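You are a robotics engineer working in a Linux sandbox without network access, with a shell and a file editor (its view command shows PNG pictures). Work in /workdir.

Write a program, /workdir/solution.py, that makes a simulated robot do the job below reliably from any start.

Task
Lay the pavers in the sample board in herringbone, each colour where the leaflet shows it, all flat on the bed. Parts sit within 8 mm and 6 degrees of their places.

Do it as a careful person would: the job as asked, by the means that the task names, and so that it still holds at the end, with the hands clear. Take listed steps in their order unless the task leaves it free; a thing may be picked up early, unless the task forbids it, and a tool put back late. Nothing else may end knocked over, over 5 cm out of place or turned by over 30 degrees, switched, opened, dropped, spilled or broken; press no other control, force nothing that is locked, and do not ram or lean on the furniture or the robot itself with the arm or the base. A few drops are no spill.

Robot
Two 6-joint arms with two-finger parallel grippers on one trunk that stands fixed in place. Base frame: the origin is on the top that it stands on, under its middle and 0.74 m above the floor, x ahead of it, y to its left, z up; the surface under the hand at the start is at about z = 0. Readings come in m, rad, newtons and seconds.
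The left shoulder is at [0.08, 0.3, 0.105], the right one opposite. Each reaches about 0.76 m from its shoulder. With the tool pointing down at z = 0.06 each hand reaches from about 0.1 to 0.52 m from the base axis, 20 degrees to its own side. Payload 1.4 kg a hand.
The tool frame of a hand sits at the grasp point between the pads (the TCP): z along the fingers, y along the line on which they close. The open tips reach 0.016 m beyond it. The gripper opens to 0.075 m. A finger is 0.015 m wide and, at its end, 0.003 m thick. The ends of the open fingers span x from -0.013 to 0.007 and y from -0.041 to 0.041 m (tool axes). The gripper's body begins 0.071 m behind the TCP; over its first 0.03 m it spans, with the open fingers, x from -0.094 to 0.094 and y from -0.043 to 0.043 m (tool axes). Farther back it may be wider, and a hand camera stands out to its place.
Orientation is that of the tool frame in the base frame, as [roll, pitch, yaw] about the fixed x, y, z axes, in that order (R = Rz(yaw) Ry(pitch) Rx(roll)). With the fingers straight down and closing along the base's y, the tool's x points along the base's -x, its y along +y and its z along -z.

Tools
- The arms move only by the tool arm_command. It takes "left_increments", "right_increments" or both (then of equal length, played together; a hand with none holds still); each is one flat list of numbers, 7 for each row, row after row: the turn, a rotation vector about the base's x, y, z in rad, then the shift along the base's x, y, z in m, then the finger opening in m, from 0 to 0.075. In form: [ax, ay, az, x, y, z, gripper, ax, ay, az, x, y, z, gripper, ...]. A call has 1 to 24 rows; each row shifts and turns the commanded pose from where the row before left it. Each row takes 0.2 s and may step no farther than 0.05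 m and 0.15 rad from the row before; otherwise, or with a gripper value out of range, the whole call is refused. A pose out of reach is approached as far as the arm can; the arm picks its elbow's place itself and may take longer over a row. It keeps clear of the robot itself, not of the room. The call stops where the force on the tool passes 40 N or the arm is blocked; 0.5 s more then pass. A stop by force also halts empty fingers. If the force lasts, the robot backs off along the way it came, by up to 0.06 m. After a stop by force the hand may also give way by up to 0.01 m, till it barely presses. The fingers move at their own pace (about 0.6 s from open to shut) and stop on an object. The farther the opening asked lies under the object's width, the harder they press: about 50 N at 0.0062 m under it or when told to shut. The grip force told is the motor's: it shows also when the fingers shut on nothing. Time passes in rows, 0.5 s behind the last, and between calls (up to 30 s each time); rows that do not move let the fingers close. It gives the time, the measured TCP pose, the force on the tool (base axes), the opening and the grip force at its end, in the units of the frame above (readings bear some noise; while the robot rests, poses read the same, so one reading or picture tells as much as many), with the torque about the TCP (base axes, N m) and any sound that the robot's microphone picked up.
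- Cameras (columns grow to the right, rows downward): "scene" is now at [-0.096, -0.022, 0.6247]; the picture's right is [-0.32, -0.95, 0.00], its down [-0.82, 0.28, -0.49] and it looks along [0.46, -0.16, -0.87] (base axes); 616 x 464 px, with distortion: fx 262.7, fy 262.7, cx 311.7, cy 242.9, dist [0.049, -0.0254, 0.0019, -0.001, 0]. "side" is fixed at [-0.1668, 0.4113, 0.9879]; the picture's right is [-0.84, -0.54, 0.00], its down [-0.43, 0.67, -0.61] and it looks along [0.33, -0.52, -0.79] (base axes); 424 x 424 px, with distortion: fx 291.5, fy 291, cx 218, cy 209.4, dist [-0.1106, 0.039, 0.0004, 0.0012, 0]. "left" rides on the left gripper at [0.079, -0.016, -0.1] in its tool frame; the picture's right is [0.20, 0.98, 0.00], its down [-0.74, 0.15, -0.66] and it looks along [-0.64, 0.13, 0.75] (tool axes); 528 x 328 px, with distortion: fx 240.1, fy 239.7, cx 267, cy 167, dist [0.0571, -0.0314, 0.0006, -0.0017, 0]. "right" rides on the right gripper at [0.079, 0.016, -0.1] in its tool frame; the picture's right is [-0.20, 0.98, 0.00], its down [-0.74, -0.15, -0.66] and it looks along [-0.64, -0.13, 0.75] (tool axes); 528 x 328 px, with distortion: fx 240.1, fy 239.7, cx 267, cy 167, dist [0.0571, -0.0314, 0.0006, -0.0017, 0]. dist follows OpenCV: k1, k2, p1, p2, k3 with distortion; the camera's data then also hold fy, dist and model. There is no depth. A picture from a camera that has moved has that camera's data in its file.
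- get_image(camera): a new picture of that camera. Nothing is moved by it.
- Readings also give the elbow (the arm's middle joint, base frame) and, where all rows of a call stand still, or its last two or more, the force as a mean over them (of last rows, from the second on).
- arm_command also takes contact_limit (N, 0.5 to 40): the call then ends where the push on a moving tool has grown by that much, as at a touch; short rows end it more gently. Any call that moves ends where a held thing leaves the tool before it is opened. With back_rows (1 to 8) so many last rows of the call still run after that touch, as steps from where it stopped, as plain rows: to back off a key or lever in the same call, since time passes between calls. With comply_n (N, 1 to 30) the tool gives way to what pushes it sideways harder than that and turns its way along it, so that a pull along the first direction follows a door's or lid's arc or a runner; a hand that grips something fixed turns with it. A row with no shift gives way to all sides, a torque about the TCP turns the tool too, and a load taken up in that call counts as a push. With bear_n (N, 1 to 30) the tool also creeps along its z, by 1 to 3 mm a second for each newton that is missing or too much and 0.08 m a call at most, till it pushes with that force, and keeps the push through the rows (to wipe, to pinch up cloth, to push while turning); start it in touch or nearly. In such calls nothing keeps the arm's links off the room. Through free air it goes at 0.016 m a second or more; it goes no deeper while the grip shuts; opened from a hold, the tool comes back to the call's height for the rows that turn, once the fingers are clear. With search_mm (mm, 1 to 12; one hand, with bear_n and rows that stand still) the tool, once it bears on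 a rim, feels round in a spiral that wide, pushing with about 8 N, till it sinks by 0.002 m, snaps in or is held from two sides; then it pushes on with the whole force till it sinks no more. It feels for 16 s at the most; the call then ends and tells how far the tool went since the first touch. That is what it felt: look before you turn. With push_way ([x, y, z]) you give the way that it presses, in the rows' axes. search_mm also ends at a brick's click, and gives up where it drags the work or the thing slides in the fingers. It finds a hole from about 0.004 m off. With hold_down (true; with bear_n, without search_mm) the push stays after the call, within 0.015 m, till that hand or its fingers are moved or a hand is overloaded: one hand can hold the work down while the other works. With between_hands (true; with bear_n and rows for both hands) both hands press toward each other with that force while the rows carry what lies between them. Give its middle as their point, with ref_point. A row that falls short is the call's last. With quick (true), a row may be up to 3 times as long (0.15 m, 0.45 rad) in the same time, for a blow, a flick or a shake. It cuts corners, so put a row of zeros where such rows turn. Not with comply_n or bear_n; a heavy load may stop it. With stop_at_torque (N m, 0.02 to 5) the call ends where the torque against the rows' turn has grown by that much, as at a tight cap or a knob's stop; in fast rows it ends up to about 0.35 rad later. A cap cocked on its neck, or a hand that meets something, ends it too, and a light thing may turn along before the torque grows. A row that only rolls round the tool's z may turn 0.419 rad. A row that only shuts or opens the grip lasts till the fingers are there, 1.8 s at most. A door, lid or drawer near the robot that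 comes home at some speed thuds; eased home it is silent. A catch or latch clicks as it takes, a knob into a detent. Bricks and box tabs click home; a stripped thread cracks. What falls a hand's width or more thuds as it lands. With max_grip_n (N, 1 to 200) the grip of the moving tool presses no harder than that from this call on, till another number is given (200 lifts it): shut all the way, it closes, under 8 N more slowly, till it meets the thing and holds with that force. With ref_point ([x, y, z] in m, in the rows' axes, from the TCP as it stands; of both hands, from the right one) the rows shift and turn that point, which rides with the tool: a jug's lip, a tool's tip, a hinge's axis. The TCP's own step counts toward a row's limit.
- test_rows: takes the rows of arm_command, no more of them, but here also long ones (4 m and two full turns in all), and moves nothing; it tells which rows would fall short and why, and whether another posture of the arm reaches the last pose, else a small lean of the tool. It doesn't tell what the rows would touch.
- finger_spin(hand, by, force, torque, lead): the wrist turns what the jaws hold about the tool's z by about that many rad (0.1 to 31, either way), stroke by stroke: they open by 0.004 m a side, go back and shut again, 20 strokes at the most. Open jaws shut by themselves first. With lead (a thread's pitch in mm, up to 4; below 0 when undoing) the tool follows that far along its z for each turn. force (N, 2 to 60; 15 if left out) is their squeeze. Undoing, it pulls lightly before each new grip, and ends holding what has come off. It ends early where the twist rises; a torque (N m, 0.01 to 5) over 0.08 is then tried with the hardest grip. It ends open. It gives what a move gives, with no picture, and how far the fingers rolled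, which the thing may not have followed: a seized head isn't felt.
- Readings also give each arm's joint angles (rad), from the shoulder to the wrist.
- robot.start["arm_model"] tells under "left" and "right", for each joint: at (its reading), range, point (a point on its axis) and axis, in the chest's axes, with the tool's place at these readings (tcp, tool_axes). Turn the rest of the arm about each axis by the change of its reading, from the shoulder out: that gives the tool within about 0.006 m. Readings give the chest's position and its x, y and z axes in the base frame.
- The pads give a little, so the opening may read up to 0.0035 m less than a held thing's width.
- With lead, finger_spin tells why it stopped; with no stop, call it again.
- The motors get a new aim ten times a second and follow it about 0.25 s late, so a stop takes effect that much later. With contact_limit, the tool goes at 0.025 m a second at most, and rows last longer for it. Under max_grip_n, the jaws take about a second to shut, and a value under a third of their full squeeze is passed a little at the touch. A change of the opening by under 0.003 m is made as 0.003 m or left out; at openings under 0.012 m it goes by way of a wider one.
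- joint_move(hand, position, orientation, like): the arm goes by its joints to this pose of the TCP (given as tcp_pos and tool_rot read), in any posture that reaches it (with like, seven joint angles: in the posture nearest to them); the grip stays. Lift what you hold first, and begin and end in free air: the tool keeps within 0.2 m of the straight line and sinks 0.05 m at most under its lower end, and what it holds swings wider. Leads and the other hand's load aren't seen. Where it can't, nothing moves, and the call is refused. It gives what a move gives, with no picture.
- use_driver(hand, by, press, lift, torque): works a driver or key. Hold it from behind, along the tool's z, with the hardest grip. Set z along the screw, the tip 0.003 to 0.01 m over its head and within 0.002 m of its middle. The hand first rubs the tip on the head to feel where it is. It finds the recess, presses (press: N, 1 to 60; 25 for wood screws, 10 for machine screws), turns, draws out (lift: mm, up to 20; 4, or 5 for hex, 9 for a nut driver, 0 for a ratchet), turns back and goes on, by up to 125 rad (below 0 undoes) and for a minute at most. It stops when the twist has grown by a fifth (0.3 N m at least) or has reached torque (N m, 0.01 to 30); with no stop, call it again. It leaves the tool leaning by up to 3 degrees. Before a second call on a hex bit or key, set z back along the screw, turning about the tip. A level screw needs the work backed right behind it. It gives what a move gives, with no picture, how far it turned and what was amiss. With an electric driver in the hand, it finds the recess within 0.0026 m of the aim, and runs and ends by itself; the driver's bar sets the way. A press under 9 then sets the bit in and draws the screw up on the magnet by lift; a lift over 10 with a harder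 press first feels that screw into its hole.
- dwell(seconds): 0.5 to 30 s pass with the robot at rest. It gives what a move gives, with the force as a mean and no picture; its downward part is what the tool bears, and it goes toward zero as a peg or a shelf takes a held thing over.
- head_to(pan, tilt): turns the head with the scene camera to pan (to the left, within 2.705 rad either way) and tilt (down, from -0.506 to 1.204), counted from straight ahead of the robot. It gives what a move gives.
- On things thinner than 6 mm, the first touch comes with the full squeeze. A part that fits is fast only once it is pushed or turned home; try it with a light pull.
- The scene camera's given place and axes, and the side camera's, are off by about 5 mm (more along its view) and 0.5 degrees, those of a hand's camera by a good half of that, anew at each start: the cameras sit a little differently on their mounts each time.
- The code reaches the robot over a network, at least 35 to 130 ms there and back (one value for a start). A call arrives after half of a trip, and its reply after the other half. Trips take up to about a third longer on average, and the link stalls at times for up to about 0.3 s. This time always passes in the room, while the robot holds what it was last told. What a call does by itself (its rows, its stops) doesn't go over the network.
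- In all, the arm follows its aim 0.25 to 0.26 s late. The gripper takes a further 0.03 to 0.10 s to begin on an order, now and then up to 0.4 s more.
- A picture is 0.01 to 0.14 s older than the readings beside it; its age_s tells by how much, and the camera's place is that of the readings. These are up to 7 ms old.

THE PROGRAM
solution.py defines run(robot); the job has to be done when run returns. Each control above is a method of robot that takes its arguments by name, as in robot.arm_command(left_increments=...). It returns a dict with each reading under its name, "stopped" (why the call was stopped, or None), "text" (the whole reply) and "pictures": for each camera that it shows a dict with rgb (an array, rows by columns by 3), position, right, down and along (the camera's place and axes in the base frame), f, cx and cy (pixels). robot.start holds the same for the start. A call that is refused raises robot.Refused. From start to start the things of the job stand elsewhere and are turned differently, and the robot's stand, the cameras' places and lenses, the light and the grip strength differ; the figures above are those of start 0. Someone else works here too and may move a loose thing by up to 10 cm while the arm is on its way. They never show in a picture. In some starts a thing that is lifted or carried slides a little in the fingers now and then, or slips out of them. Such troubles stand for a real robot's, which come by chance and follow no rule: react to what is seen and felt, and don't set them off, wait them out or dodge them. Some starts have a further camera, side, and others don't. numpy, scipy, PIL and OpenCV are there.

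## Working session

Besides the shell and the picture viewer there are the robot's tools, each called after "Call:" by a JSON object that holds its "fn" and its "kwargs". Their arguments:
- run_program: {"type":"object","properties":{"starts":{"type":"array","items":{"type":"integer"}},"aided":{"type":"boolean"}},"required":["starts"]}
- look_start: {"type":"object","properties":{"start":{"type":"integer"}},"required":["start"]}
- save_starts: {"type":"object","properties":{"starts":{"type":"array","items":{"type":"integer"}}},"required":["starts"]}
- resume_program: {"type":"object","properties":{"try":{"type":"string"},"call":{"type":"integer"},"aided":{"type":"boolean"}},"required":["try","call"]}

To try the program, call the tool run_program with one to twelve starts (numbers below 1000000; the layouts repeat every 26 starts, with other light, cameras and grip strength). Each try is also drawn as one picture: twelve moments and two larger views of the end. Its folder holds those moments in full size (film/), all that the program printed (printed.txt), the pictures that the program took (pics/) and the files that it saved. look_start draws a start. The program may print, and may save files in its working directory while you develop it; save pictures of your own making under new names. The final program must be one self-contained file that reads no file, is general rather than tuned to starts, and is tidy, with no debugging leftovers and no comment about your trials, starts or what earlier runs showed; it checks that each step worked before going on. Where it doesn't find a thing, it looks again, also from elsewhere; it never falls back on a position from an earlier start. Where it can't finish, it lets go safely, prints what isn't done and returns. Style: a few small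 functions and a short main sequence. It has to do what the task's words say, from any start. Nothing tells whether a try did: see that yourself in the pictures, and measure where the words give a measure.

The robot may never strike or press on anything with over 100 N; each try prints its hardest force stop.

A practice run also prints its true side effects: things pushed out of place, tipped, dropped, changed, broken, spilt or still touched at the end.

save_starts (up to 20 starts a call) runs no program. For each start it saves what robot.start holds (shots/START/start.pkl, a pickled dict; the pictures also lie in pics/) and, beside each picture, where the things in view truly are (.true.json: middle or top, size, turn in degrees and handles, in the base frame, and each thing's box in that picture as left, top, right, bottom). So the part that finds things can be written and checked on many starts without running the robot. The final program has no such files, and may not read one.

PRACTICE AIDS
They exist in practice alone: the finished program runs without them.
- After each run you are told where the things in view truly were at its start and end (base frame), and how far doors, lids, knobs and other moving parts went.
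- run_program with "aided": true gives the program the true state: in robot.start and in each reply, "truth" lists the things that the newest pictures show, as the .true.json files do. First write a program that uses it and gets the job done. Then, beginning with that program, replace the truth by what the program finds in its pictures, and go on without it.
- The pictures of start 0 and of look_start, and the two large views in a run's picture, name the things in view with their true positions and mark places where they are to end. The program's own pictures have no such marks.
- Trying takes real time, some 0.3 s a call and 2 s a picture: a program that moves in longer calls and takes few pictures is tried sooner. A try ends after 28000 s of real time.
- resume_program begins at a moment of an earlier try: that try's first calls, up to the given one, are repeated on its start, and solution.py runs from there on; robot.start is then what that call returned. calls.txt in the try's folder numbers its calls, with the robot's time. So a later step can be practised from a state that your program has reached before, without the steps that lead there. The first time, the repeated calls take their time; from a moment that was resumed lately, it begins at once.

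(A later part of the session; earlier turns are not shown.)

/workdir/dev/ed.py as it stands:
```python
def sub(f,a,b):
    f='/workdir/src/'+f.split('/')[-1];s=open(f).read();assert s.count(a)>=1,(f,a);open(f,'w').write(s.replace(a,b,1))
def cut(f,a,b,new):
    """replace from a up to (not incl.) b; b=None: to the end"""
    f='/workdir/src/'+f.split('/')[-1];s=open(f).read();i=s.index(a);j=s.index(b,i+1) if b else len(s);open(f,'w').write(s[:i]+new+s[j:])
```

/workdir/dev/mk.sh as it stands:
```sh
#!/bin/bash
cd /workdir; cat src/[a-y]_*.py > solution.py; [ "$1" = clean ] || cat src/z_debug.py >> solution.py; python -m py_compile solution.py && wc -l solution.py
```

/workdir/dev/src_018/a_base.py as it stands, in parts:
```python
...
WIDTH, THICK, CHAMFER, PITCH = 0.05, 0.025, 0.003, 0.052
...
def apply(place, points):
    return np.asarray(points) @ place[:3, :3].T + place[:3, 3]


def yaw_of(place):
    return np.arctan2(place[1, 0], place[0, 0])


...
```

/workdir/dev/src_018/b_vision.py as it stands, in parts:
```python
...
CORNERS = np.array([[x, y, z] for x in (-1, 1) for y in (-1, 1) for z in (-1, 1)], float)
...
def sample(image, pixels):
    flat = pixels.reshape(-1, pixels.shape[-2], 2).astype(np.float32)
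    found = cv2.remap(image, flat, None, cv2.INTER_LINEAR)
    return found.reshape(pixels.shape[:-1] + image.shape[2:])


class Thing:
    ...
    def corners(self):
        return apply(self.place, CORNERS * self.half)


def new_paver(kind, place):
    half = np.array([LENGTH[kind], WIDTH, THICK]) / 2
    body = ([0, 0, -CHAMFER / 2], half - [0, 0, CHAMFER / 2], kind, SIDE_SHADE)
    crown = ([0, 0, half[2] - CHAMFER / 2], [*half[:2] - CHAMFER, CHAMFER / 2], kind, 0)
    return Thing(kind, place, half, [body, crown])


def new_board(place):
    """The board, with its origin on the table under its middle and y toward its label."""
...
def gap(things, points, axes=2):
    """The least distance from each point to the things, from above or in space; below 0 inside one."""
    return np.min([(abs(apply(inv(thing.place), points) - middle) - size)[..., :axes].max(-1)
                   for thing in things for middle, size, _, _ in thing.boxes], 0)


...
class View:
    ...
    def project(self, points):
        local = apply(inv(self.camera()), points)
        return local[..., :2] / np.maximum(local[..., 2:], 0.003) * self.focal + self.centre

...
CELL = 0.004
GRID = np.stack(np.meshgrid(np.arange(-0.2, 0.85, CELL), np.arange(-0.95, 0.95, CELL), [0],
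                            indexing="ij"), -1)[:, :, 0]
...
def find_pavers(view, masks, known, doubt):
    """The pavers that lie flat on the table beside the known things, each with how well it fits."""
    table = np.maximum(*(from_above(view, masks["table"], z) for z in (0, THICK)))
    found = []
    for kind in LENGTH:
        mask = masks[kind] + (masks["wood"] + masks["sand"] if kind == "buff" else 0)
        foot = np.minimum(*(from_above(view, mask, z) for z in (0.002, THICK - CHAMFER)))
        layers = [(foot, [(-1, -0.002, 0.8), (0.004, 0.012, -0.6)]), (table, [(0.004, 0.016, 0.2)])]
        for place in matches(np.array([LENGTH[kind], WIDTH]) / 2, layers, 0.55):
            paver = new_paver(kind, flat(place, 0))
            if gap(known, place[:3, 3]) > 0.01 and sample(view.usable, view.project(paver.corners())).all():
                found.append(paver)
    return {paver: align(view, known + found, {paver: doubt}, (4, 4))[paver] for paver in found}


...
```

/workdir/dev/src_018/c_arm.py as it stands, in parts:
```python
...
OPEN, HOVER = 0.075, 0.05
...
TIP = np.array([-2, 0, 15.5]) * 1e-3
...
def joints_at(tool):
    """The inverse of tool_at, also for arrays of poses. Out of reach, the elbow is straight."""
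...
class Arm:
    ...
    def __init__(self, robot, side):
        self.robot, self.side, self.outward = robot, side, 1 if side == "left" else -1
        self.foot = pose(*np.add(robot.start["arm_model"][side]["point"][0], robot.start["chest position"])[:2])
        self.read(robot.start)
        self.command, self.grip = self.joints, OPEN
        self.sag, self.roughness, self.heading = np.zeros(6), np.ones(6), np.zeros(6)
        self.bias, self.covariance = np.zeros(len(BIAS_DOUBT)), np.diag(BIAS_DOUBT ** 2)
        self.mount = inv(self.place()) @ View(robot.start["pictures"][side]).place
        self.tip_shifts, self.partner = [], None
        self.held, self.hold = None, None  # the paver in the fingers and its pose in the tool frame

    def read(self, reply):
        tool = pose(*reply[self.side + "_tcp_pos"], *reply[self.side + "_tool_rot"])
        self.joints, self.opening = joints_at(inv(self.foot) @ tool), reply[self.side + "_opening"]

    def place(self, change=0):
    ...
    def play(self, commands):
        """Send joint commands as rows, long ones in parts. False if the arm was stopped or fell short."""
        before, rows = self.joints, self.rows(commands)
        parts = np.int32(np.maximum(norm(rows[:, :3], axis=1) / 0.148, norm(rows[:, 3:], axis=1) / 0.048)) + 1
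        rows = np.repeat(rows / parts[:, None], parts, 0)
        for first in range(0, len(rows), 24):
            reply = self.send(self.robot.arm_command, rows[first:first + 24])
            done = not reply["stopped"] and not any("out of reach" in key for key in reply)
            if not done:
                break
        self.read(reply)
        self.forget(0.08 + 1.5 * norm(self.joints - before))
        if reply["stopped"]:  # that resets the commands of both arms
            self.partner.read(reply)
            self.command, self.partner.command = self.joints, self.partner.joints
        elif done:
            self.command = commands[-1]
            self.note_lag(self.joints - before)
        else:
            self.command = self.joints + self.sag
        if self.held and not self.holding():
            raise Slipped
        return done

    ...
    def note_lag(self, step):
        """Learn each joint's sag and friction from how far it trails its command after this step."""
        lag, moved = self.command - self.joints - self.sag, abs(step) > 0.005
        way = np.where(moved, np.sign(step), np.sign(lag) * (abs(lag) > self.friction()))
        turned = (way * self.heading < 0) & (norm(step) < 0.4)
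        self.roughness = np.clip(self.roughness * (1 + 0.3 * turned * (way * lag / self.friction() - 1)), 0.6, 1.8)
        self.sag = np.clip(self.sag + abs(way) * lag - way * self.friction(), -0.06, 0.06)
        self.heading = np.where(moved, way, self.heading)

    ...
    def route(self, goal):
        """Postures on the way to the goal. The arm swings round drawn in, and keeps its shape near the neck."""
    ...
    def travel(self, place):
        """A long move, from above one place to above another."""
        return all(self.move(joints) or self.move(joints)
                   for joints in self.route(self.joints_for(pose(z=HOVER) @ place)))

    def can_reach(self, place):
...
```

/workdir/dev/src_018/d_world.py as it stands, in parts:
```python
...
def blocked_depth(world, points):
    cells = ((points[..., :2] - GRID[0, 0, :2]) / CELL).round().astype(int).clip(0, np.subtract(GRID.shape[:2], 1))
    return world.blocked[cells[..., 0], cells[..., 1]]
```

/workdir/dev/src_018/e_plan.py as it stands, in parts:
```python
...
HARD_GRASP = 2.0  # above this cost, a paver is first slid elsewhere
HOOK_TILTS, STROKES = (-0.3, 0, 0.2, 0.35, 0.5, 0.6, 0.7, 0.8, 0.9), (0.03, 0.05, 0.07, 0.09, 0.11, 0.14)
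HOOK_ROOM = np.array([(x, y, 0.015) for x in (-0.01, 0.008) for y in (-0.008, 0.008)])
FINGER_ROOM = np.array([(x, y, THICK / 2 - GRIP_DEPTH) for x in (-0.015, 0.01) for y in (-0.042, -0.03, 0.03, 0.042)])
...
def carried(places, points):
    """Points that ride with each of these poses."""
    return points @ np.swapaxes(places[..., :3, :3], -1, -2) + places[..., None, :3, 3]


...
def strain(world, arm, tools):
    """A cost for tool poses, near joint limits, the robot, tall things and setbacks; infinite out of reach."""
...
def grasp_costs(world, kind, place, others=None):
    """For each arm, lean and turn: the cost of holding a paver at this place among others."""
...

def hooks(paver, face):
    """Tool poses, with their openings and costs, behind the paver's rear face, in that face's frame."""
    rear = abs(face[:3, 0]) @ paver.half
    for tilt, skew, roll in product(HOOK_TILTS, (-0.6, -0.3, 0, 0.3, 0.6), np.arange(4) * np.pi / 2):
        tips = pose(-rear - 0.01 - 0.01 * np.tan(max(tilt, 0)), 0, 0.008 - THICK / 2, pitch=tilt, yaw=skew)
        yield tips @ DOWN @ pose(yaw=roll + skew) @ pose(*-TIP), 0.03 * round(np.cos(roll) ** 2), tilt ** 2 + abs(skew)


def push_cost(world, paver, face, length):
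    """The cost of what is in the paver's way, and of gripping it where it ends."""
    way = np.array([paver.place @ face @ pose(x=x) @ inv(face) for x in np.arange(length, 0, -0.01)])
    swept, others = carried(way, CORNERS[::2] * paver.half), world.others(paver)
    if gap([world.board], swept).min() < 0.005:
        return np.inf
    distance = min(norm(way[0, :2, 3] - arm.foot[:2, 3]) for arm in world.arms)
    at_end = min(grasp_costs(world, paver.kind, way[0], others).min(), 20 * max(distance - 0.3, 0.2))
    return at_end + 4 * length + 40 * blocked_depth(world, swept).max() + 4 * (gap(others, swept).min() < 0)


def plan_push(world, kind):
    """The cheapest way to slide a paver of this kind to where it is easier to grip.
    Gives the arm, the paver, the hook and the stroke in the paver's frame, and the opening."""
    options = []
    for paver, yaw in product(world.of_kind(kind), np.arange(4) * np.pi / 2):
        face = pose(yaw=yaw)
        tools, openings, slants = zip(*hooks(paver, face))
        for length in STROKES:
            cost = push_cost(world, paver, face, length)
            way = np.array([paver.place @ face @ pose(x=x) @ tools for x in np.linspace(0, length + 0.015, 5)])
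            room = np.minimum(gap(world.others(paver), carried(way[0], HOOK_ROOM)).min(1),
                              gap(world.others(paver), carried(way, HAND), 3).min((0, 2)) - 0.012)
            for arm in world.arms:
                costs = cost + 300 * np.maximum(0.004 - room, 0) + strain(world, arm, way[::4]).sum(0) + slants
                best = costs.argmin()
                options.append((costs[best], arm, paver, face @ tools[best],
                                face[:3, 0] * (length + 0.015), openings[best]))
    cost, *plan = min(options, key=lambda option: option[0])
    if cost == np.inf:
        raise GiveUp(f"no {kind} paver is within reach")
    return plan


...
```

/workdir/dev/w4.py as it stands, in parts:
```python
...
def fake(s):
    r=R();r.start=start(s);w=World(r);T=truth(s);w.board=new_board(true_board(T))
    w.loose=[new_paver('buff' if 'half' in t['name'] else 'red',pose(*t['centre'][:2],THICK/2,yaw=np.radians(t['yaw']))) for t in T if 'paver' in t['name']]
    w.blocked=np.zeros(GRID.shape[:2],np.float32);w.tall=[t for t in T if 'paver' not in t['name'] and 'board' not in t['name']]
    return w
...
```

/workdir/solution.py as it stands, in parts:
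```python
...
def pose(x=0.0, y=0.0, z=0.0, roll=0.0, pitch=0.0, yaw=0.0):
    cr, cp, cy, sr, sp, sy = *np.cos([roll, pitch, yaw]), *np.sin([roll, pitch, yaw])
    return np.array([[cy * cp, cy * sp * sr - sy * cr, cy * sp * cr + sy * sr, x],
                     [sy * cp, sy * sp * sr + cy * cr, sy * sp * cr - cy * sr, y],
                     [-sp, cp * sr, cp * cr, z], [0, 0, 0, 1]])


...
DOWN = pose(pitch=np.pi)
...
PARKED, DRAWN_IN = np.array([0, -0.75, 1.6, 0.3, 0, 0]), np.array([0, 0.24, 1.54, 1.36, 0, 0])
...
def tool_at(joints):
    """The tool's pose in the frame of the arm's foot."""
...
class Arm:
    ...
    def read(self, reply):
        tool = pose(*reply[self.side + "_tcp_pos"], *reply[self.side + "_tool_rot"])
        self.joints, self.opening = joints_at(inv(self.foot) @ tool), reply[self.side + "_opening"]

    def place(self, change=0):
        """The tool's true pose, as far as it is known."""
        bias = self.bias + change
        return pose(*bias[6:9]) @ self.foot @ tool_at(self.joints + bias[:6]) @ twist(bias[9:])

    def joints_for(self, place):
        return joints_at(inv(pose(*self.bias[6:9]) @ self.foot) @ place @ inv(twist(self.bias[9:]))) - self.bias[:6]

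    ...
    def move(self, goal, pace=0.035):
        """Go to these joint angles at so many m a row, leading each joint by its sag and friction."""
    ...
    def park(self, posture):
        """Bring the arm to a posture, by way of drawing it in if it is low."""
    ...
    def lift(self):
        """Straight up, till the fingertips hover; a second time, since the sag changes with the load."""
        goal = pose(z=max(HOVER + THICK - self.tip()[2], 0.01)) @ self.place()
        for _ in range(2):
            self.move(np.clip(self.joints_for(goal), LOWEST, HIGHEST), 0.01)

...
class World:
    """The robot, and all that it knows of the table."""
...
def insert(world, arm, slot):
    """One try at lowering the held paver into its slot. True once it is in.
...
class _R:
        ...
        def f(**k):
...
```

View /tmp/a.png

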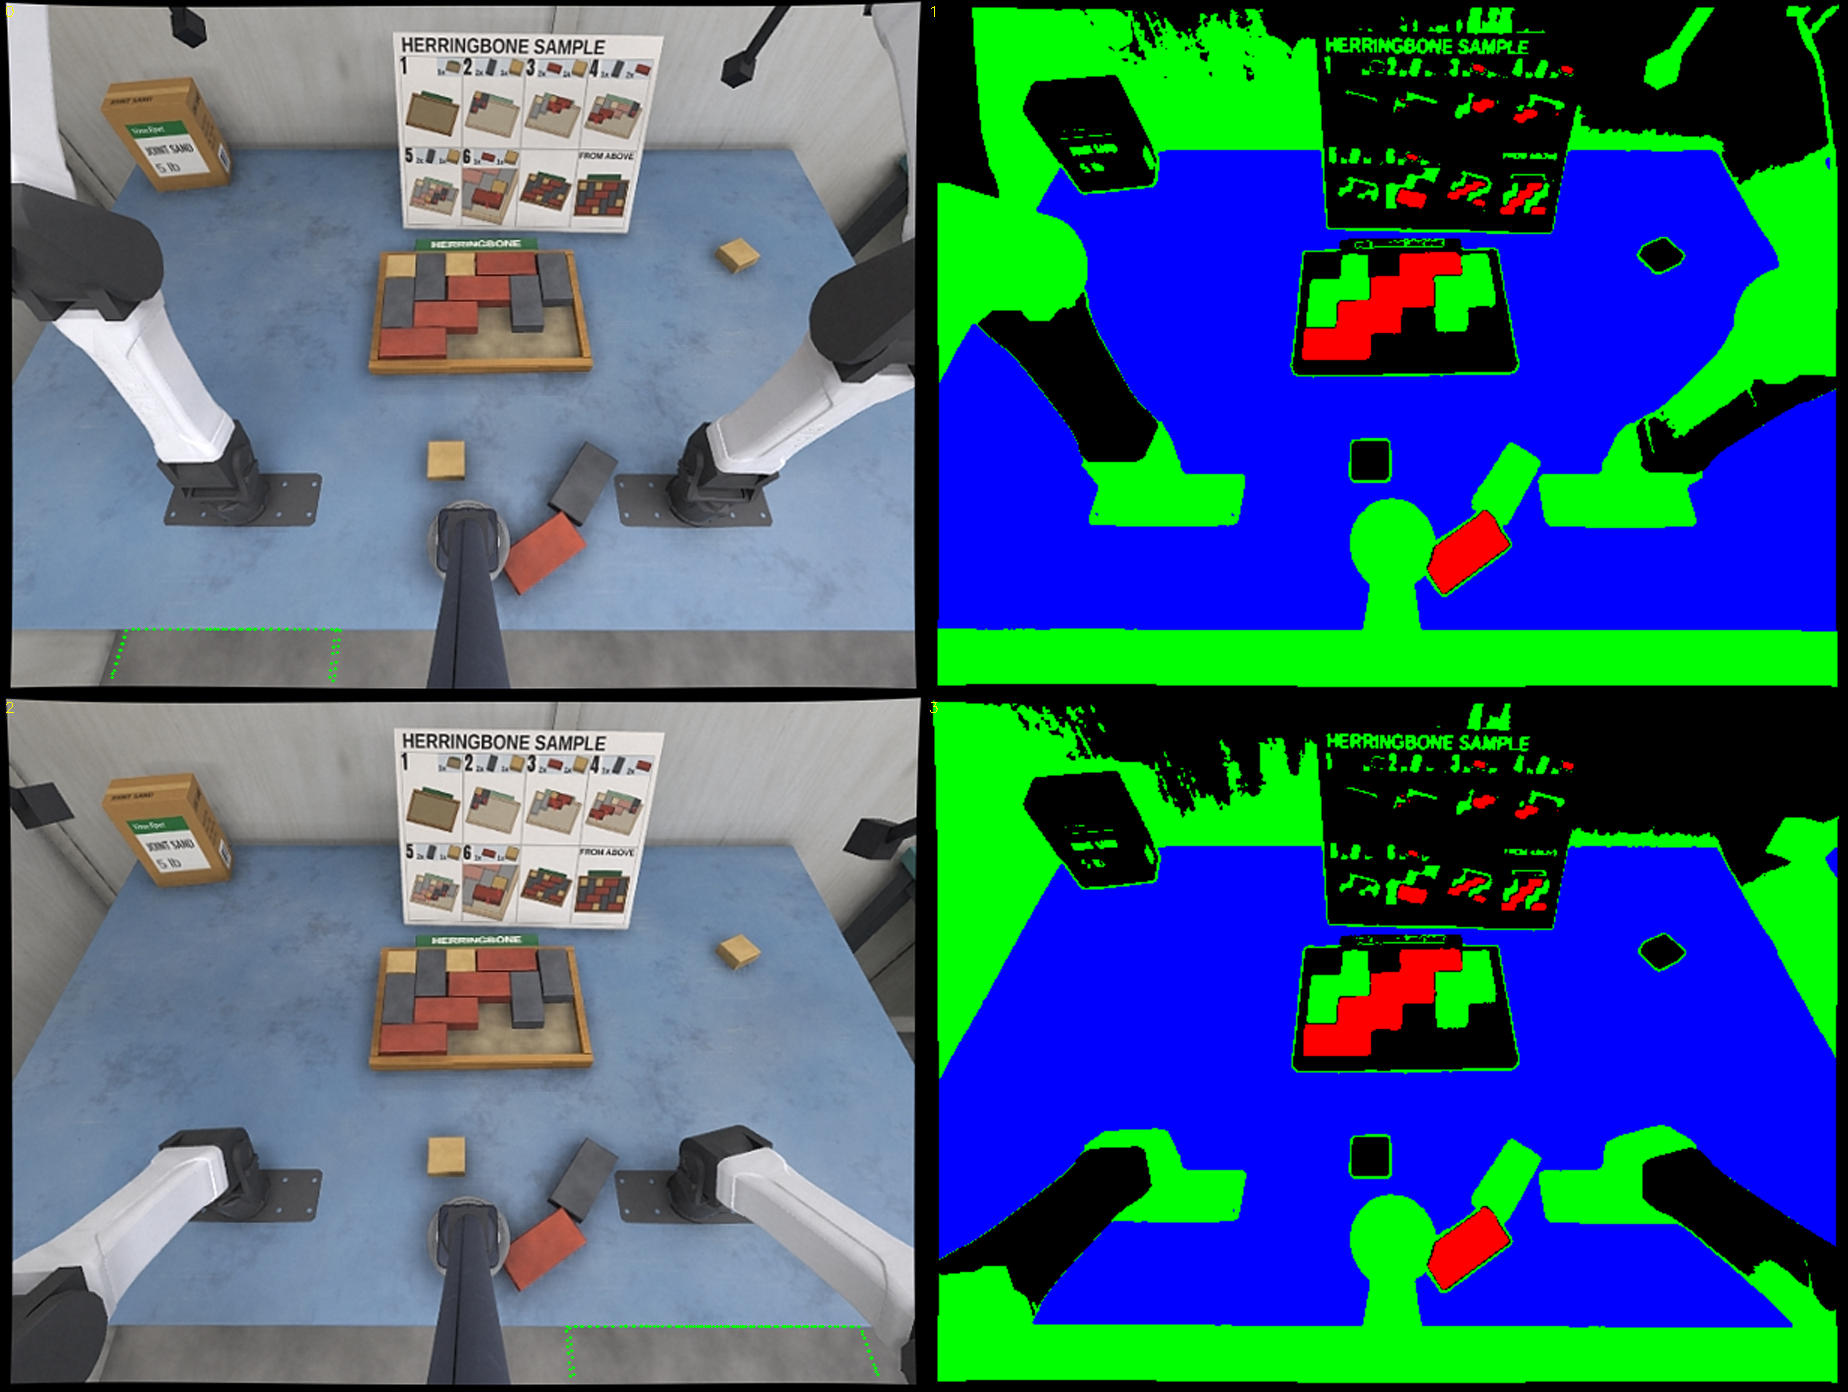

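```bash
cd /workdir; cat > dev/exp9.py <<'E'

def _run(robot):
    w=World(robot);arm=w.arms[1];f=lambda v:np.round(v*1e3).astype(int).tolist()
    def lag(t): print(t,'lag',f(arm.command-arm.joints),'sag',f(arm.sag),'clock',_S['clock'])
    def sync(q):
        T=arm.foot@tool_at(q)
        try:
            r=robot.joint_move(hand=arm.side,position=T[:3,3].tolist(),orientation=Rotation.from_matrix(T[:3,:3]).as_euler('xyz').tolist(),like=np.insert(q,2,0).tolist())
            arm.read(r);arm.command=q;print('  sync',r['stopped'],[k for k in r if 'left' not in k and 'right_' not in k][:12],np.round(r['right_joint angles'],3).tolist(),np.round(arm.joints,3).tolist())
        except robot.Refused as e: print('  refused',str(e)[:200])
    def cycle(t):
        for d in (.1,-.1): arm.move(DRAWN_IN+d);
        arm.move(DRAWN_IN);lag(t)
    arm.partner.park(PARKED);cycle('normal');cycle('normal')
    sync(arm.command);lag('null');cycle('after null')
    # a row that falls short at the robot's own body
    print(arm.move(np.array([1.35,.3,1.9,.9,0,0])),arm.move(np.array([1.7,.3,1.9,.9,0,0])));lag('short');cycle('after short')
    sync(arm.command);lag('null');cycle('after sync')
    print(arm.move(np.array([1.35,.3,1.9,.9,0,0])),arm.move(np.array([1.7,.3,1.9,.9,0,0])));lag('short')
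    sync(arm.command);lag('null');cycle('after sync there')
    # a stop on the table
    for k in range(2):
        q=arm.joints_for(pose(.06+.3*np.cos(1.4),-.3-.3*np.sin(1.4),.03)@DOWN@pose(yaw=1.4));arm.move(q-[0,.2,0,0,0,0]);arm.move(q);lag('low')
        r=robot.arm_command(right_increments=[0,0,0,0,0,-.01,.075]*4,contact_limit=6);arm.read(r);arm.command=arm.joints;print(r['stopped'][:60] if r['stopped'] else None)
        if k: sync(arm.joints_for(pose(z=.01)@arm.place()));lag('null')
        arm.lift();lag('lifted');cycle('after stop')
    sync(arm.command);lag('null');cycle('after sync')
E
dev/mk.sh; cat dev/exp9.py >> solution.py
```

```text
1410 solution.py
```

Call:
{"fn": "run_program", "kwargs": {"starts": [19], "aided": true}}

```text
start 19: the program ran to its end; ended at 95 s after 48 calls; force stops 0; side effects: none; picture: runs/019_start19/film.png
truly, at the start (base frame, m): sample board middle [0.386, -0.017, 0.013], turned -89.0 degrees; clay paver middle [0.148, 0.17, 0.013], turned -174.0 degrees; clay paver middle [0.042, -0.12, 0.013], turned 121.0 degrees; clay paver middle [0.292, 0.531, 0.013], turned 179.0 degrees; clay paver middle [0.436, -0.242, 0.013], turned 11.0 degrees; clay paver middle [0.191, 0.38, 0.013], turned -1.0 degrees; clay paver middle [0.272, -0.31, 0.013], turned 29.0 degrees; clay paver middle [0.569, 0.496, 0.013], turned -15.0 degrees; clay paver middle [0.168, -0.431, 0.013], turned 71.0 degrees; clay paver middle [0.594, 0.277, 0.013], turned 14.0 degrees; clay paver middle [0.42, -0.348, 0.013], turned -16.0 degrees; half paver middle [0.181, -0.02, 0.013], turned -81.0 degrees; half paver middle [0.109, 0.03, 0.013], turned 1.0 degrees; half paver middle [0.309, 0.249, 0.013], turned 51.0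 degrees; half paver middle [0.488, -0.48, 0.013], turned -152.0 degrees; leaflet middle [0.655, -0.09, 0.133], turned -91.0 degrees
truly, at the end (base frame, m): sample board middle [0.39, -0.022, 0.013], turned -87.0 degrees; clay paver middle [0.148, 0.17, 0.013], turned -174.0 degrees; clay paver middle [0.042, -0.12, 0.013], turned 121.0 degrees; clay paver middle [0.292, 0.531, 0.013], turned 179.0 degrees; clay paver middle [0.436, -0.242, 0.013], turned 11.0 degrees; clay paver middle [0.191, 0.38, 0.013], turned -1.0 degrees; clay paver middle [0.272, -0.31, 0.013], turned 29.0 degrees; clay paver middle [0.569, 0.496, 0.013], turned -15.0 degrees; clay paver middle [0.168, -0.431, 0.013], turned 71.0 degrees; clay paver middle [0.594, 0.277, 0.013], turned 14.0 degrees; clay paver middle [0.42, -0.348, 0.013], turned -16.0 degrees; half paver middle [0.165, -0.069, 0.013], turned -103.0 degrees; half paver middle [0.092, 0.047, 0.013], turned 9.0 degrees; half paver middle [0.309, 0.249, 0.013], turned 51.0 degrees; half paver middle [0.488, -0.48, 0.013], turned -152.0 degrees; leaflet middle [0.655, -0.09, 0.133], turned -91.0 degrees
fter null lag [3, 14, 10, 8, 12, 17] sag [-3, -1, -2, -3, 2, 4] clock 22.9
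True False
short lag [24, 46, 50, -60, 60, -33] sag [24, 46, 50, -60, 60, -33] clock 27.2
after short lag [30, 43, -80, 45, -34, -14] sag [26, 32, -60, 33, -49, -27] clock 34.4
  sync None ['stopped', 'text', 'clock', 'chest position', 'chest axes', 'head pan, tilt', 'truth', 'pictures'] [0.03, 0.281, 0.0, 1.513, 1.377, 1.602, 0.002] [0.029, 0.28, 1.514, 1.377, -0.032, -0.001]
null lag [7, 21, -22, 22, -17, -13] sag [26, 32, -60, 33, -49, -27] clock 35.2
after sync lag [4, 8, 17, 4, 10, 13] sag [-1, -4, 6, -6, -2, 1] clock 40.5
True False
short lag [-5, -1, 6, -7, 19, 6] sag [-5, -1, 6, -7, 19, 6] clock 45.1
  sync None ['stopped', 'text', 'clock', 'chest position', 'chest axes', 'head pan, tilt', 'truth', 'pictures'] [1.396, 0.295, 0.0, 1.897, 0.894, 1.587, -0.01] [1.396, 0.293, 1.899, 0.893, -0.015, 0.01]
null lag [1, 1, 3, -4, 14, 4] sag [-5, -1, 6, -7, 19, 6] clock 45.9
after sync there lag [8, 17, 8, 11, 8, 11] sag [1, 2, -1, -2, -1, 0] clock 52.9
low lag [4, 12, 5, 8, 11, 12] sag [0, -6, -4, -3, 3, 2] clock 57.8
stopped in row 3 (right hand): the force on the tool changed
lifted lag [-6, -22, 11, -5, 0, 13] sag [-1, -4, 2, 3, 3, 2] clock 63.3
after stop lag [8, 7, 11, 14, 7, 12] sag [4, -7, 1, 3, -4, -1] clock 70.6
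low lag [-2, 4, -16, 14, 6, -11] sag [1, -9, -6, 6, -3, -2] clock 75.5
stopped in row 4 (right hand): the force on the tool changed
  sync None ['stopped', 'text', 'clock', 'chest position', 'chest axes', 'head pan, tilt', 'truth', 'pictures'] [-1.4, 0.349, 0.0, 1.826, 0.977, 1.571, 0.01] [-1.4, 0.348, 1.826, 0.977, -0.0, -0.01]
null lag [-1, -10, -18, 15, 0, 0] sag [1, -9, -6, 6, -3, -2] clock 78.2
lifted lag [-5, -19, 12, -9, 7, 10] sag [-1, -10, 0, 0, -3, 0] clock 81.7
after stop lag [3, 13, 14, 6, 11, 19] sag [-1, -2, 4, -4, 0, 5] clock 89.2
  sync None ['stopped', 'text', 'clock', 'chest position', 'chest axes', 'head pan, tilt', 'truth', 'pictures'] [0.0, 0.23, 0.0, 1.55, 1.354, 1.571, 0.009] [-0.0, 0.231, 1.55, 1.354, 0.001, -0.008]
null lag [4, 14, 8, 8, 10, 14] sag [-1, -2, 4, -4, 0, 5] clock 90.0
after sync lag [8, 10, 16, 5, 11, 10] sag [4, -2, 2, -4, -2, -4] clock 95.3
cpu 0; 14:right hand row 2 (row 2: the arm would meet the robot's body; short; 23:right hand row 2 (row 2: the arm would meet the robot's body; short; 30:STOP  the force on the tool changed by as much as was asked; the ; 38:STOP  the force on the tool changed by as much as was asked; the
```

```bash
cd /workdir; cat > dev/exp9.py <<'E'

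def _run(robot):
    w=World(robot);arm=w.arms[1];f=lambda v:np.round(v*1e3).astype(int).tolist()
    def lag(t): print(t,f(arm.command-arm.joints),end='; ')
    def sync(q):
        T=arm.foot@tool_at(q)
        try:
            r=robot.joint_move(hand=arm.side,position=T[:3,3].tolist(),orientation=Rotation.from_matrix(T[:3,:3]).as_euler('xyz').tolist(),like=np.insert(q,2,0).tolist())
            arm.read(r);arm.command=q;arm.sag*=0
        except robot.Refused as e: print('  refused',str(e)[:200])
    def cycle(t):
        for d in (.1,-.1): arm.move(DRAWN_IN+d);
        arm.move(DRAWN_IN);lag(t)
    arm.partner.park(PARKED);cycle('normal');print()
    for a,b in [([1.2,.2,1.7,1.1,0,0],[1.7,.2,1.7,1.1,0,0]),([1.2,.2,1.7,1.1,0,0],[1.45,.2,1.7,1.1,0,0]),([0,-.3,2.0,1.3,0,0],[0,-.6,2.5,1.4,0,0]),([0,-.3,2.0,1.3,0,0],[0,-.5,2.3,1.5,0,0])]:
      for pace in (.035,.008):
        print(arm.move(np.array(a)),arm.move(np.array(b),pace),'z %.3f'%arm.place()[2,3],end=' ');arm.command=arm.joints;print('off goal',f(np.array(b)-arm.joints),end=' ');cycle('after');sync(DRAWN_IN);print()
    _ev.clear()
E
dev/mk.sh; cat dev/exp9.py >> solution.py
```

```text
1410 solution.py
```

Call:
{"fn": "run_program", "kwargs": {"starts": [19], "aided": true}}

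```text
start 19: the program ran to its end; ended at 108 s after 53 calls; force stops 0; side effects: none; picture: runs/020_start19/film.png
truly, at the start (base frame, m): sample board middle [0.386, -0.017, 0.013], turned -89.0 degrees; clay paver middle [0.148, 0.17, 0.013], turned -174.0 degrees; clay paver middle [0.042, -0.12, 0.013], turned 121.0 degrees; clay paver middle [0.292, 0.531, 0.013], turned 179.0 degrees; clay paver middle [0.436, -0.242, 0.013], turned 11.0 degrees; clay paver middle [0.191, 0.38, 0.013], turned -1.0 degrees; clay paver middle [0.272, -0.31, 0.013], turned 29.0 degrees; clay paver middle [0.569, 0.496, 0.013], turned -15.0 degrees; clay paver middle [0.168, -0.431, 0.013], turned 71.0 degrees; clay paver middle [0.594, 0.277, 0.013], turned 14.0 degrees; clay paver middle [0.42, -0.348, 0.013], turned -16.0 degrees; half paver middle [0.181, -0.02, 0.013], turned -81.0 degrees; half paver middle [0.109, 0.03, 0.013], turned 1.0 degrees; half paver middle [0.309, 0.249, 0.013], turned 51.0 degrees; half paver middle [0.488, -0.48, 0.013], turned -152.0 degrees; leaflet middle [0.655, -0.09, 0.133], turned -91.0 degrees
truly, at the end (base frame, m): sample board middle [0.386, -0.017, 0.013], turned -89.0 degrees; clay paver middle [0.148, 0.17, 0.013], turned -174.0 degrees; clay paver middle [0.042, -0.12, 0.013], turned 121.0 degrees; clay paver middle [0.292, 0.531, 0.013], turned 179.0 degrees; clay paver middle [0.436, -0.242, 0.013], turned 11.0 degrees; clay paver middle [0.191, 0.38, 0.013], turned -1.0 degrees; clay paver middle [0.272, -0.31, 0.013], turned 29.0 degrees; clay paver middle [0.569, 0.496, 0.013], turned -15.0 degrees; clay paver middle [0.168, -0.431, 0.013], turned 71.0 degrees; clay paver middle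 [0.594, 0.277, 0.013], turned 14.0 degrees; clay paver middle [0.42, -0.348, 0.013], turned -16.0 degrees; half paver middle [0.181, -0.02, 0.013], turned -81.0 degrees; half paver middle [0.109, 0.03, 0.013], turned 1.0 degrees; half paver middle [0.309, 0.249, 0.013], turned 51.0 degrees; half paver middle [0.488, -0.48, 0.013], turned -152.0 degrees; leaflet middle [0.655, -0.09, 0.133], turned -91.0 degrees
normal [5, 13, 7, 12, 12, 17]; 
True False z 0.097 off goal [168, 3, -6, 6, 7, 3] after [0, 28, 12, 11, 23, 28]; 
True False z 0.099 off goal [175, 4, 4, 2, -6, 8] after [-9, 62, -18, 22, 3, 26]; 
True True z 0.098 off goal [5, 3, -2, 5, 0, 10] after [7, 34, -3, 15, 17, 19]; 
True True z 0.099 off goal [4, 1, 4, -4, 14, 9] after [-4, 36, 17, 2, 20, 24]; 
True False z 0.104 off goal [6, -138, 235, 44, -3, -8] after [9, 37, -27, 29, 12, 25]; 
True False z 0.103 off goal [-2, -132, 230, 44, 5, 13] after [10, 16, -4, 1, 15, 18]; 
True False z 0.116 off goal [-1, -43, 68, 45, -5, -6] after [3, 16, -3, -4, 2, 7]; 
True False z 0.116 off goal [2, -41, 69, 42, -7, -5] after [9, 29, -16, 18, 17, 19]; 
cpu 0;
```

```bash
cd /workdir; cat runs/020_start19/printed.txt; cut -c1-200 runs/020_start19/trace.txt
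```

```text
normal [5, 13, 7, 12, 12, 17]; 
True False z 0.097 off goal [168, 3, -6, 6, 7, 3] after [0, 28, 12, 11, 23, 28]; 
True False z 0.099 off goal [175, 4, 4, 2, -6, 8] after [-9, 62, -18, 22, 3, 26]; 
True True z 0.098 off goal [5, 3, -2, 5, 0, 10] after [7, 34, -3, 15, 17, 19]; 
True True z 0.099 off goal [4, 1, 4, -4, 14, 9] after [-4, 36, 17, 2, 20, 24]; 
True False z 0.104 off goal [6, -138, 235, 44, -3, -8] after [9, 37, -27, 29, 12, 25]; 
True False z 0.103 off goal [-2, -132, 230, 44, 5, 13] after [10, 16, -4, 1, 15, 18]; 
True False z 0.116 off goal [-1, -43, 68, 45, -5, -6] after [3, 16, -3, -4, 2, 7]; 
True False z 0.116 off goal [2, -41, 69, 42, -7, -5] after [9, 29, -16, 18, 17, 19]; 
cpu 0; 
   7   16.3 !! right hand row 5 (row 5: the arm would meet the robot's body; short by 0.02 m and 0.07 rad)
  13   31.1 !! right hand row 15 (row 15: the arm would meet the robot's body; short by 0.006 m and 0.017 rad)
  31   68.8 !! right hand row 4 (row 4: the arm would meet the robot's body; short by 0.011 m and 0.017 rad)
  37   80.1 !! right hand row 13 (row 13: the arm would meet the robot's body; short by 0.005 m and 0.017 rad)
  43   89.8 !! right hand row 5 (row 5: the arm would meet the robot's body; short by 0.028 m and 0.07 rad)
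  49  101.5 !! right hand row 14 (row 14: the arm would meet the robot's body; short by 0.004 m and 0.017 rad)
```

```bash
cd /workdir; cat > /tmp/e.py <<'E'
exec(open('dev/ed.py').read())
sub('c_arm.py','''        self.tip_shifts, self.partner = [], None
''','''        self.tip_shifts, self.partner, self.adrift = [], None, False
''')
sub('c_arm.py','''        tool = pose(*reply[self.side + "_tcp_pos"], *reply[self.side + "_tool_rot"])
        self.joints, self.opening = joints_at(inv(self.foot) @ tool), reply[self.side + "_opening"]
''','''        self.reading = {name: list(reply[f"{self.side}_{key}"]) for name, key in
                        (("position", "tcp_pos"), ("orientation", "tool_rot"), ("like", "joint angles"))}
        tool = pose(*self.reading["position"], *self.reading["orientation"])
        self.joints, self.opening = joints_at(inv(self.foot) @ tool), reply[self.side + "_opening"]

    def restart(self, adrift):
        """The robot now counts its rows from where the arm is: exactly so, or else only about."""
        self.command, self.sag, self.adrift = self.joints, np.zeros(6), adrift
''')
cut('c_arm.py','''        if reply["stopped"]:  # that''','''        if self.held and not''','''        if reply["stopped"]:  # that resets the commands of both arms
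            self.partner.read(reply)
            self.partner.restart(True)
        if done:
            self.command = commands[-1]
            self.note_lag(self.joints - before)
        else:
            self.restart(True)
''')
sub('c_arm.py','''        return all(self.move(joints) or self.move(joints)
                   for joints in self.route(self.joints_for(pose(z=HOVER) @ place)))
''','''        for joints in self.route(self.joints_for(pose(z=HOVER) @ place)):
            if not (self.move(joints) or self.move(joints)):
                return False
            if self.adrift and (joints[1:5] == DRAWN_IN[1:5]).all():
                with suppress(self.robot.Refused):
                    self.robot.joint_move(hand=self.side, **self.reading)
                    self.restart(False)
        return True
''')
sub('c_arm.py','-0.06, 0.06)','-0.08, 0.08)')
sub('b_vision.py','''            if gap(known, place[:3, 3]) > 0.01 and sample(view.usable, view.project(paver.corners())).all():
''','''            around = view.project(apply(paver.place, CORNERS * (paver.half + [0.014, 0.014, 0])))
            if gap(known, place[:3, 3]) > 0.01 and sample(view.usable, around).all():
''')
cut('e_plan.py','def hooks','def plan_push','''def hooks(paver, face):
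    """Tool poses, with their openings and costs, behind the paver's rear face, in that face's frame.
    The fingertips meet the face squarely, or else the hand stays level."""
    rear = abs(face[:3, 0]) @ paver.half
    for tilt, skew, roll in product(HOOK_TILTS, HOOK_SKEWS, np.arange(4) * np.pi / 2):
        tips = pose(-rear - 0.01 - 0.01 * np.tan(max(tilt, 0)), 0, 0.008 - THICK / 2, pitch=tilt, yaw=skew) @ DOWN
        yield tips @ pose(yaw=roll + skew) @ pose(*-TIP), 0.03 * round(np.cos(roll) ** 2), tilt ** 2 + abs(skew)
        if skew:
            yield tips @ pose(yaw=roll) @ pose(*-TIP), 0, tilt ** 2 + 2 * abs(skew)


def push_cost(world, paver, face, length):
    """The cost of what is in the paver's way, and of gripping it where it ends or pushing it on from there."""
    way = np.array([paver.place @ face @ pose(x=x) @ inv(face) for x in np.arange(length, 0, -0.01)])
    outline = np.mgrid[-1:1:5j, -1:1:3j, :1].reshape(3, -1).T * paver.half
    swept, others = carried(way, outline), world.others(paver)
    if gap([world.board], swept).min() < 0.005:
        return np.inf
    from_foot = min(norm(way[0, :2, 3] - arm.foot[:2, 3]) for arm in world.arms)
    astray = max(from_foot - 0.45, 0.2 - from_foot, 0.2 - norm(way[0, :2, 3]), 0)
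    at_end = min(grasp_costs(world, paver.kind, way[0], others).min(), 4) + 30 * astray
    return at_end + 4 * length + 100 * blocked_depth(world, swept).max() + 3 * (gap(others, swept).min() < 0)


''')
sub('e_plan.py','''HOOK_TILTS, STROKES = (-0.3, 0, 0.2, 0.35, 0.5, 0.6, 0.7, 0.8, 0.9), (0.03, 0.05, 0.07, 0.09, 0.11, 0.14)
''','''HOOK_TILTS, HOOK_SKEWS = (-0.5, -0.3, 0, 0.2, 0.35, 0.5, 0.6, 0.7, 0.8, 0.9), np.arange(-4, 5) * 0.3
STROKES = (0.03, 0.05, 0.07, 0.09, 0.11, 0.14)
''')
E
python /tmp/e.py; cat > dev/w8.py <<'E'
__name__='x'
exec(open('dev/w4.py').read())
w=fake(19);w.board=new_board(pose(.39,0.6,yaw=0)@pose(x=1))
m=(abs(GRID[...,0]-.06)<.036)&(abs(abs(GRID[...,1])-.3)<.1)|(norm(GRID,axis=2)<.05)|(GRID[...,0]<-.09)
w.blocked=np.float32(ndimage.distance_transform_edt(m)*CELL)
rnd=np.random.default_rng(int(sys.argv[2]));mode=sys.argv[1];n=0;t0=time.time()
while n<int(sys.argv[3]):
    kind=rnd.choice(['red','red','buff'])
    if mode=='far': a,r=rnd.uniform(-1.1,.6),rnd.uniform(.58,.68);x,y=.06+r*np.cos(a),-.3+r*np.sin(a)
    else: x,y=rnd.uniform(-.01,.22),rnd.uniform(-.5,0)
    p=new_paver(kind,pose(x,y,THICK/2,yaw=rnd.uniform(0,7)));w.loose=[p]
    d=p.place[:2,3]-[.06,-.3]
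    if norm(d)<.11 or norm([x,y])<.1 or blocked_depth(w,p.corners()).max()>0 or blocked_depth(w,p.place[:3,3])>0 or grasp_costs(w,kind,p.place).min()<HARD_GRASP: continue
    n+=1;out=[];rel=(np.degrees(yaw_of(p.place)-np.arctan2(d[1],d[0]))+90)%180-90
    for it in range(6):
        c=grasp_costs(w,kind,p.place).min()
        if c<=HARD_GRASP: break
        try: arm,_,hook,stroke,op=plan_push(w,kind)
        except GiveUp: out.append('FAIL');break
        T=p.place@hook;s=strain(w,arm,T),strain(w,arm,p.place@pose(*stroke)@hook)
        p.place=p.place@pose(*stroke*(1-.015/norm(stroke)))
        out.append('%s t%.0f s%.1f,%.1f >(%.2f %.2f)'%(arm.side[0],np.degrees(np.arccos(-T[2,2])),*s,*p.place[:2,3]))
    print(kind,'(%.2f %.2f) r %.3f rel %.0f'%(x,y,norm(d),rel),' | '.join(out),'%.1f'%c)
print(time.time()-t0)
E
python dev/w8.py far 0 40 > /tmp/1.txt & python dev/w8.py near 0 40 > /tmp/2.txt; wait; sort -k5 /tmp/1.txt; cat /tmp/2.txt
```

```text
75.32300519943237
buff (0.53 -0.65) r 0.584 rel 43 r t40 s0.1,0.0 >(0.39 -0.67) 0.3
buff (0.58 -0.03) r 0.587 rel -50 l t40 s0.1,0.0 >(0.45 0.02) 0.1
red (0.51 -0.69) r 0.592 rel -23 r t52 s0.0,0.0 >(0.45 -0.56) 0.1
buff (0.57 -0.00) r 0.595 rel -0 r t40 s0.0,0.0 >(0.45 -0.07) 0.1
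red (0.61 -0.54) r 0.600 rel 60 r t52 s0.0,0.0 >(0.53 -0.43) 0.4
buff (0.64 -0.15) r 0.603 rel 6 r t40 s0.0,0.0 >(0.51 -0.20) 0.1
red (0.65 -0.16) r 0.604 rel -22 r t46 s0.1,0.4 >(0.51 -0.14) 0.1
red (0.66 -0.39) r 0.606 rel -75 r t40 s0.0,0.1 >(0.52 -0.40) 0.2
buff (0.39 -0.82) r 0.614 rel -62 r t52 s0.3,0.0 >(0.27 -0.75) 0.4
red (0.60 -0.00) r 0.617 rel 14 r t52 s0.0,0.0 >(0.50 -0.10) 0.1
buff (0.60 -0.61) r 0.619 rel 27 r t40 s0.1,0.0 >(0.46 -0.60) 0.8
red (0.57 -0.66) r 0.621 rel 3 r t52 s0.0,0.0 >(0.45 -0.58) 0.1
buff (0.58 -0.65) r 0.622 rel 45 r t52 s0.2,0.0 >(0.55 -0.51) | r t34 s0.0,0.0 >(0.44 -0.53) 0.1
red (0.60 -0.61) r 0.623 rel 57 r t52 s0.0,0.0 >(0.54 -0.48) | r t34 s0.0,0.0 >(0.50 -0.40) 0.1
red (0.66 -0.45) r 0.623 rel 83 r t46 s0.0,0.0 >(0.53 -0.40) | r t11 s0.0,0.0 >(0.47 -0.38) 0.1
red (0.61 -0.01) r 0.624 rel -4 r t52 s0.0,0.0 >(0.49 -0.07) 0.1
red (0.61 0.01) r 0.626 rel -86 l t46 s0.1,0.0 >(0.53 0.12) 1.0
red (0.66 -0.12) r 0.628 rel 76 r t46 s0.0,0.0 >(0.52 -0.12) 0.3
buff (0.67 -0.46) r 0.633 rel -30 r t46 s0.0,0.1 >(0.57 -0.36) | r t34 s0.0,0.0 >(0.51 -0.30) 0.1
buff (0.69 -0.37) r 0.635 rel -29 r t46 s0.0,0.0 >(0.58 -0.28) | r t34 s0.0,0.0 >(0.50 -0.23) 0.1
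red (0.62 -0.60) r 0.637 rel -23 r t52 s0.2,0.3 >(0.53 -0.49) | r t34 s0.0,0.0 >(0.48 -0.42) 0.1
red (0.69 -0.21) r 0.641 rel 3 r t52 s0.9,0.0 >(0.56 -0.24) 0.5
red (0.55 -0.72) r 0.642 rel 75 r t52 s0.0,0.0 >(0.47 -0.60) 0.3
red (0.70 -0.27) r 0.645 rel 65 r t52 s0.0,0.0 >(0.58 -0.22) 0.7
red (0.60 -0.66) r 0.647 rel -66 r t52 s0.0,0.0 >(0.46 -0.64) 0.6
red (0.71 -0.30) r 0.649 rel -24 r t52 s1.8,0.4 >(0.58 -0.24) | r t34 s0.1,0.0 >(0.50 -0.20) 0.1
red (0.70 -0.20) r 0.651 rel 5 r t52 s4.1,0.0 >(0.57 -0.24) 1.9
buff (0.48 -0.80) r 0.652 rel 81 r t52 s0.0,0.0 >(0.41 -0.68) | r t20 s0.0,0.0 >(0.37 -0.62) 0.1
red (0.46 -0.81) r 0.653 rel 64 r t52 s0.0,0.0 >(0.44 -0.71) 0.8
buff (0.37 -0.88) r 0.656 rel 87 r t52 s0.2,0.0 >(0.31 -0.75) | r t20 s0.0,0.0 >(0.28 -0.69) 0.1
buff (0.38 -0.89) r 0.666 rel -85 r t52 s1.2,0.0 >(0.30 -0.77) | r t29 s0.0,0.0 >(0.25 -0.69) 0.1
buff (0.36 -0.89) r 0.666 rel 76 r t52 s0.5,0.0 >(0.33 -0.76) | r t29 s0.0,0.0 >(0.31 -0.67) 0.1
buff (0.52 -0.78) r 0.666 rel 83 r t52 s1.0,0.0 >(0.44 -0.67) | r t20 s0.1,0.0 >(0.38 -0.60) 0.1
red (0.70 -0.48) r 0.669 rel 30 r t52 s0.0,0.0 >(0.67 -0.35) | r t46 s0.0,0.2 >(0.53 -0.38) 0.1
red (0.70 -0.11) r 0.671 rel 47 r t52 s0.3,0.0 >(0.58 -0.05) | r t46 s0.0,0.0 >(0.52 -0.18) 0.1
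buff (0.71 -0.13) r 0.672 rel -88 r t52 s2.0,0.0 >(0.58 -0.17) | r t29 s0.0,0.0 >(0.49 -0.19) 0.1
red (0.69 -0.53) r 0.673 rel 36 r t52 s0.0,0.4 >(0.65 -0.39) | r t46 s0.0,0.0 >(0.52 -0.43) 0.1
buff (0.72 -0.42) r 0.674 rel -23 r t52 s2.0,0.4 >(0.61 -0.34) 0.6
red (0.74 -0.32) r 0.676 rel -30 r t52 s0.0,0.0 >(0.66 -0.44) | r t52 s0.0,0.1 >(0.54 -0.37) 0.1
red (0.67 -0.59) r 0.680 rel 59 r t52 s2.4,0.0 >(0.60 -0.48) | r t46 s0.0,0.0 >(0.52 -0.36) 0.1
red (0.04 -0.19) r 0.113 rel -65 r t20 s1.5,1.0 >(0.16 -0.11) 0.0
red (0.17 -0.34) r 0.120 rel -22 r t20 s1.8,0.3 >(0.26 -0.23) 0.0
buff (0.16 -0.36) r 0.114 rel -72 r t11 s1.9,0.1 >(0.12 -0.50) 0.0
red (-0.01 -0.21) r 0.112 rel -50 l t29 s0.9,2.0 >(0.01 -0.16) 1.9
red (0.10 -0.41) r 0.116 rel -81 r t17 s1.4,1.7 >(-0.02 -0.48) 0.4
buff (0.02 -0.17) r 0.141 rel 75 l t20 s0.5,0.2 >(0.16 -0.16) 0.1
red (0.09 -0.19) r 0.115 rel 76 l t29 s1.3,0.0 >(0.21 -0.26) 0.0
red (0.17 -0.26) r 0.116 rel 33 l t46 s2.2,0.0 >(0.24 -0.18) 0.0
buff (0.14 -0.39) r 0.122 rel -82 r t29 s1.4,0.3 >(0.06 -0.50) 0.0
red (0.13 -0.40) r 0.117 rel -60 r t20 s3.6,0.3 >(0.21 -0.43) 0.0
buff (0.02 -0.42) r 0.127 rel 72 r t11 s1.0,0.0 >(0.13 -0.51) 0.0
buff (-0.01 -0.42) r 0.136 rel 57 r t20 s0.9,0.3 >(0.04 -0.52) 0.0
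red (0.13 -0.39) r 0.115 rel -87 r t29 s0.5,1.4 >(0.03 -0.48) 0.2
red (0.12 -0.41) r 0.122 rel -88 r t20 s1.7,0.2 >(0.24 -0.34) 0.0
red (0.15 -0.20) r 0.129 rel 38 l t29 s0.7,0.0 >(0.15 -0.11) 0.0
red (0.02 -0.10) r 0.204 rel -3 l t11 s2.1,0.0 >(0.16 -0.08) 0.0
red (0.18 -0.30) r 0.121 rel -12 l t52 s1.1,0.0 >(0.21 -0.16) 0.0
red (0.04 -0.43) r 0.133 rel 57 r t11 s1.5,0.1 >(0.14 -0.52) 0.0
red (0.06 -0.08) r 0.221 rel -63 l t20 s1.6,0.0 >(0.19 -0.02) 0.0
red (0.14 -0.22) r 0.118 rel 75 l t29 s0.7,0.5 >(0.21 -0.34) 0.0
red (-0.00 -0.19) r 0.128 rel -77 l t29 s1.4,0.6 >(0.10 -0.09) 0.0
red (0.12 -0.19) r 0.123 rel 83 l t29 s0.7,0.4 >(0.23 -0.27) 0.0
red (0.15 -0.23) r 0.118 rel -30 l t29 s0.4,0.0 >(0.14 -0.12) 0.0
red (0.18 -0.26) r 0.123 rel -82 l t40 s0.1,0.0 >(0.12 -0.14) 0.4
red (0.02 -0.41) r 0.122 rel -84 r t29 s0.9,1.0 >(0.15 -0.45) 0.3
red (0.03 -0.41) r 0.119 rel 85 r t0 s2.1,1.9 >(0.16 -0.47) 0.1
red (0.18 -0.28) r 0.126 rel -16 l t40 s0.8,0.0 >(0.20 -0.14) 0.0
buff (-0.00 -0.39) r 0.111 rel 51 r t20 s2.7,0.3 >(0.04 -0.53) 0.0
red (0.04 -0.17) r 0.133 rel -55 r t20 s1.6,1.0 >(0.15 -0.07) 0.0
red (0.07 -0.42) r 0.119 rel -85 r t20 s1.0,0.9 >(0.21 -0.40) 0.0
red (0.12 -0.43) r 0.147 rel 87 r t17 s0.7,0.1 >(0.25 -0.38) 0.0
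red (0.04 -0.14) r 0.156 rel 65 r t29 s1.8,0.8 >(0.18 -0.19) 0.0
red (0.08 -0.17) r 0.134 rel 69 r t20 s1.4,0.8 >(0.20 -0.24) 0.1
red (0.01 -0.16) r 0.152 rel 77 r t11 s0.9,0.6 >(0.15 -0.14) 0.0
red (0.00 -0.18) r 0.135 rel -35 l t20 s1.2,1.3 >(0.01 -0.15) 0.9
buff (0.13 -0.20) r 0.126 rel -80 r t29 s1.6,0.0 >(0.26 -0.26) 0.0
red (0.06 -0.41) r 0.110 rel 75 r t20 s1.0,0.7 >(0.19 -0.45) 0.0
red (0.01 -0.41) r 0.123 rel 55 r t20 s2.6,0.4 >(0.08 -0.53) 0.0
red (0.16 -0.23) r 0.120 rel 24 l t29 s1.1,0.0 >(0.25 -0.28) 0.0
red (0.13 -0.42) r 0.138 rel -71 r t29 s1.0,0.5 >(0.04 -0.53) 0.0
52.926599979400635
```

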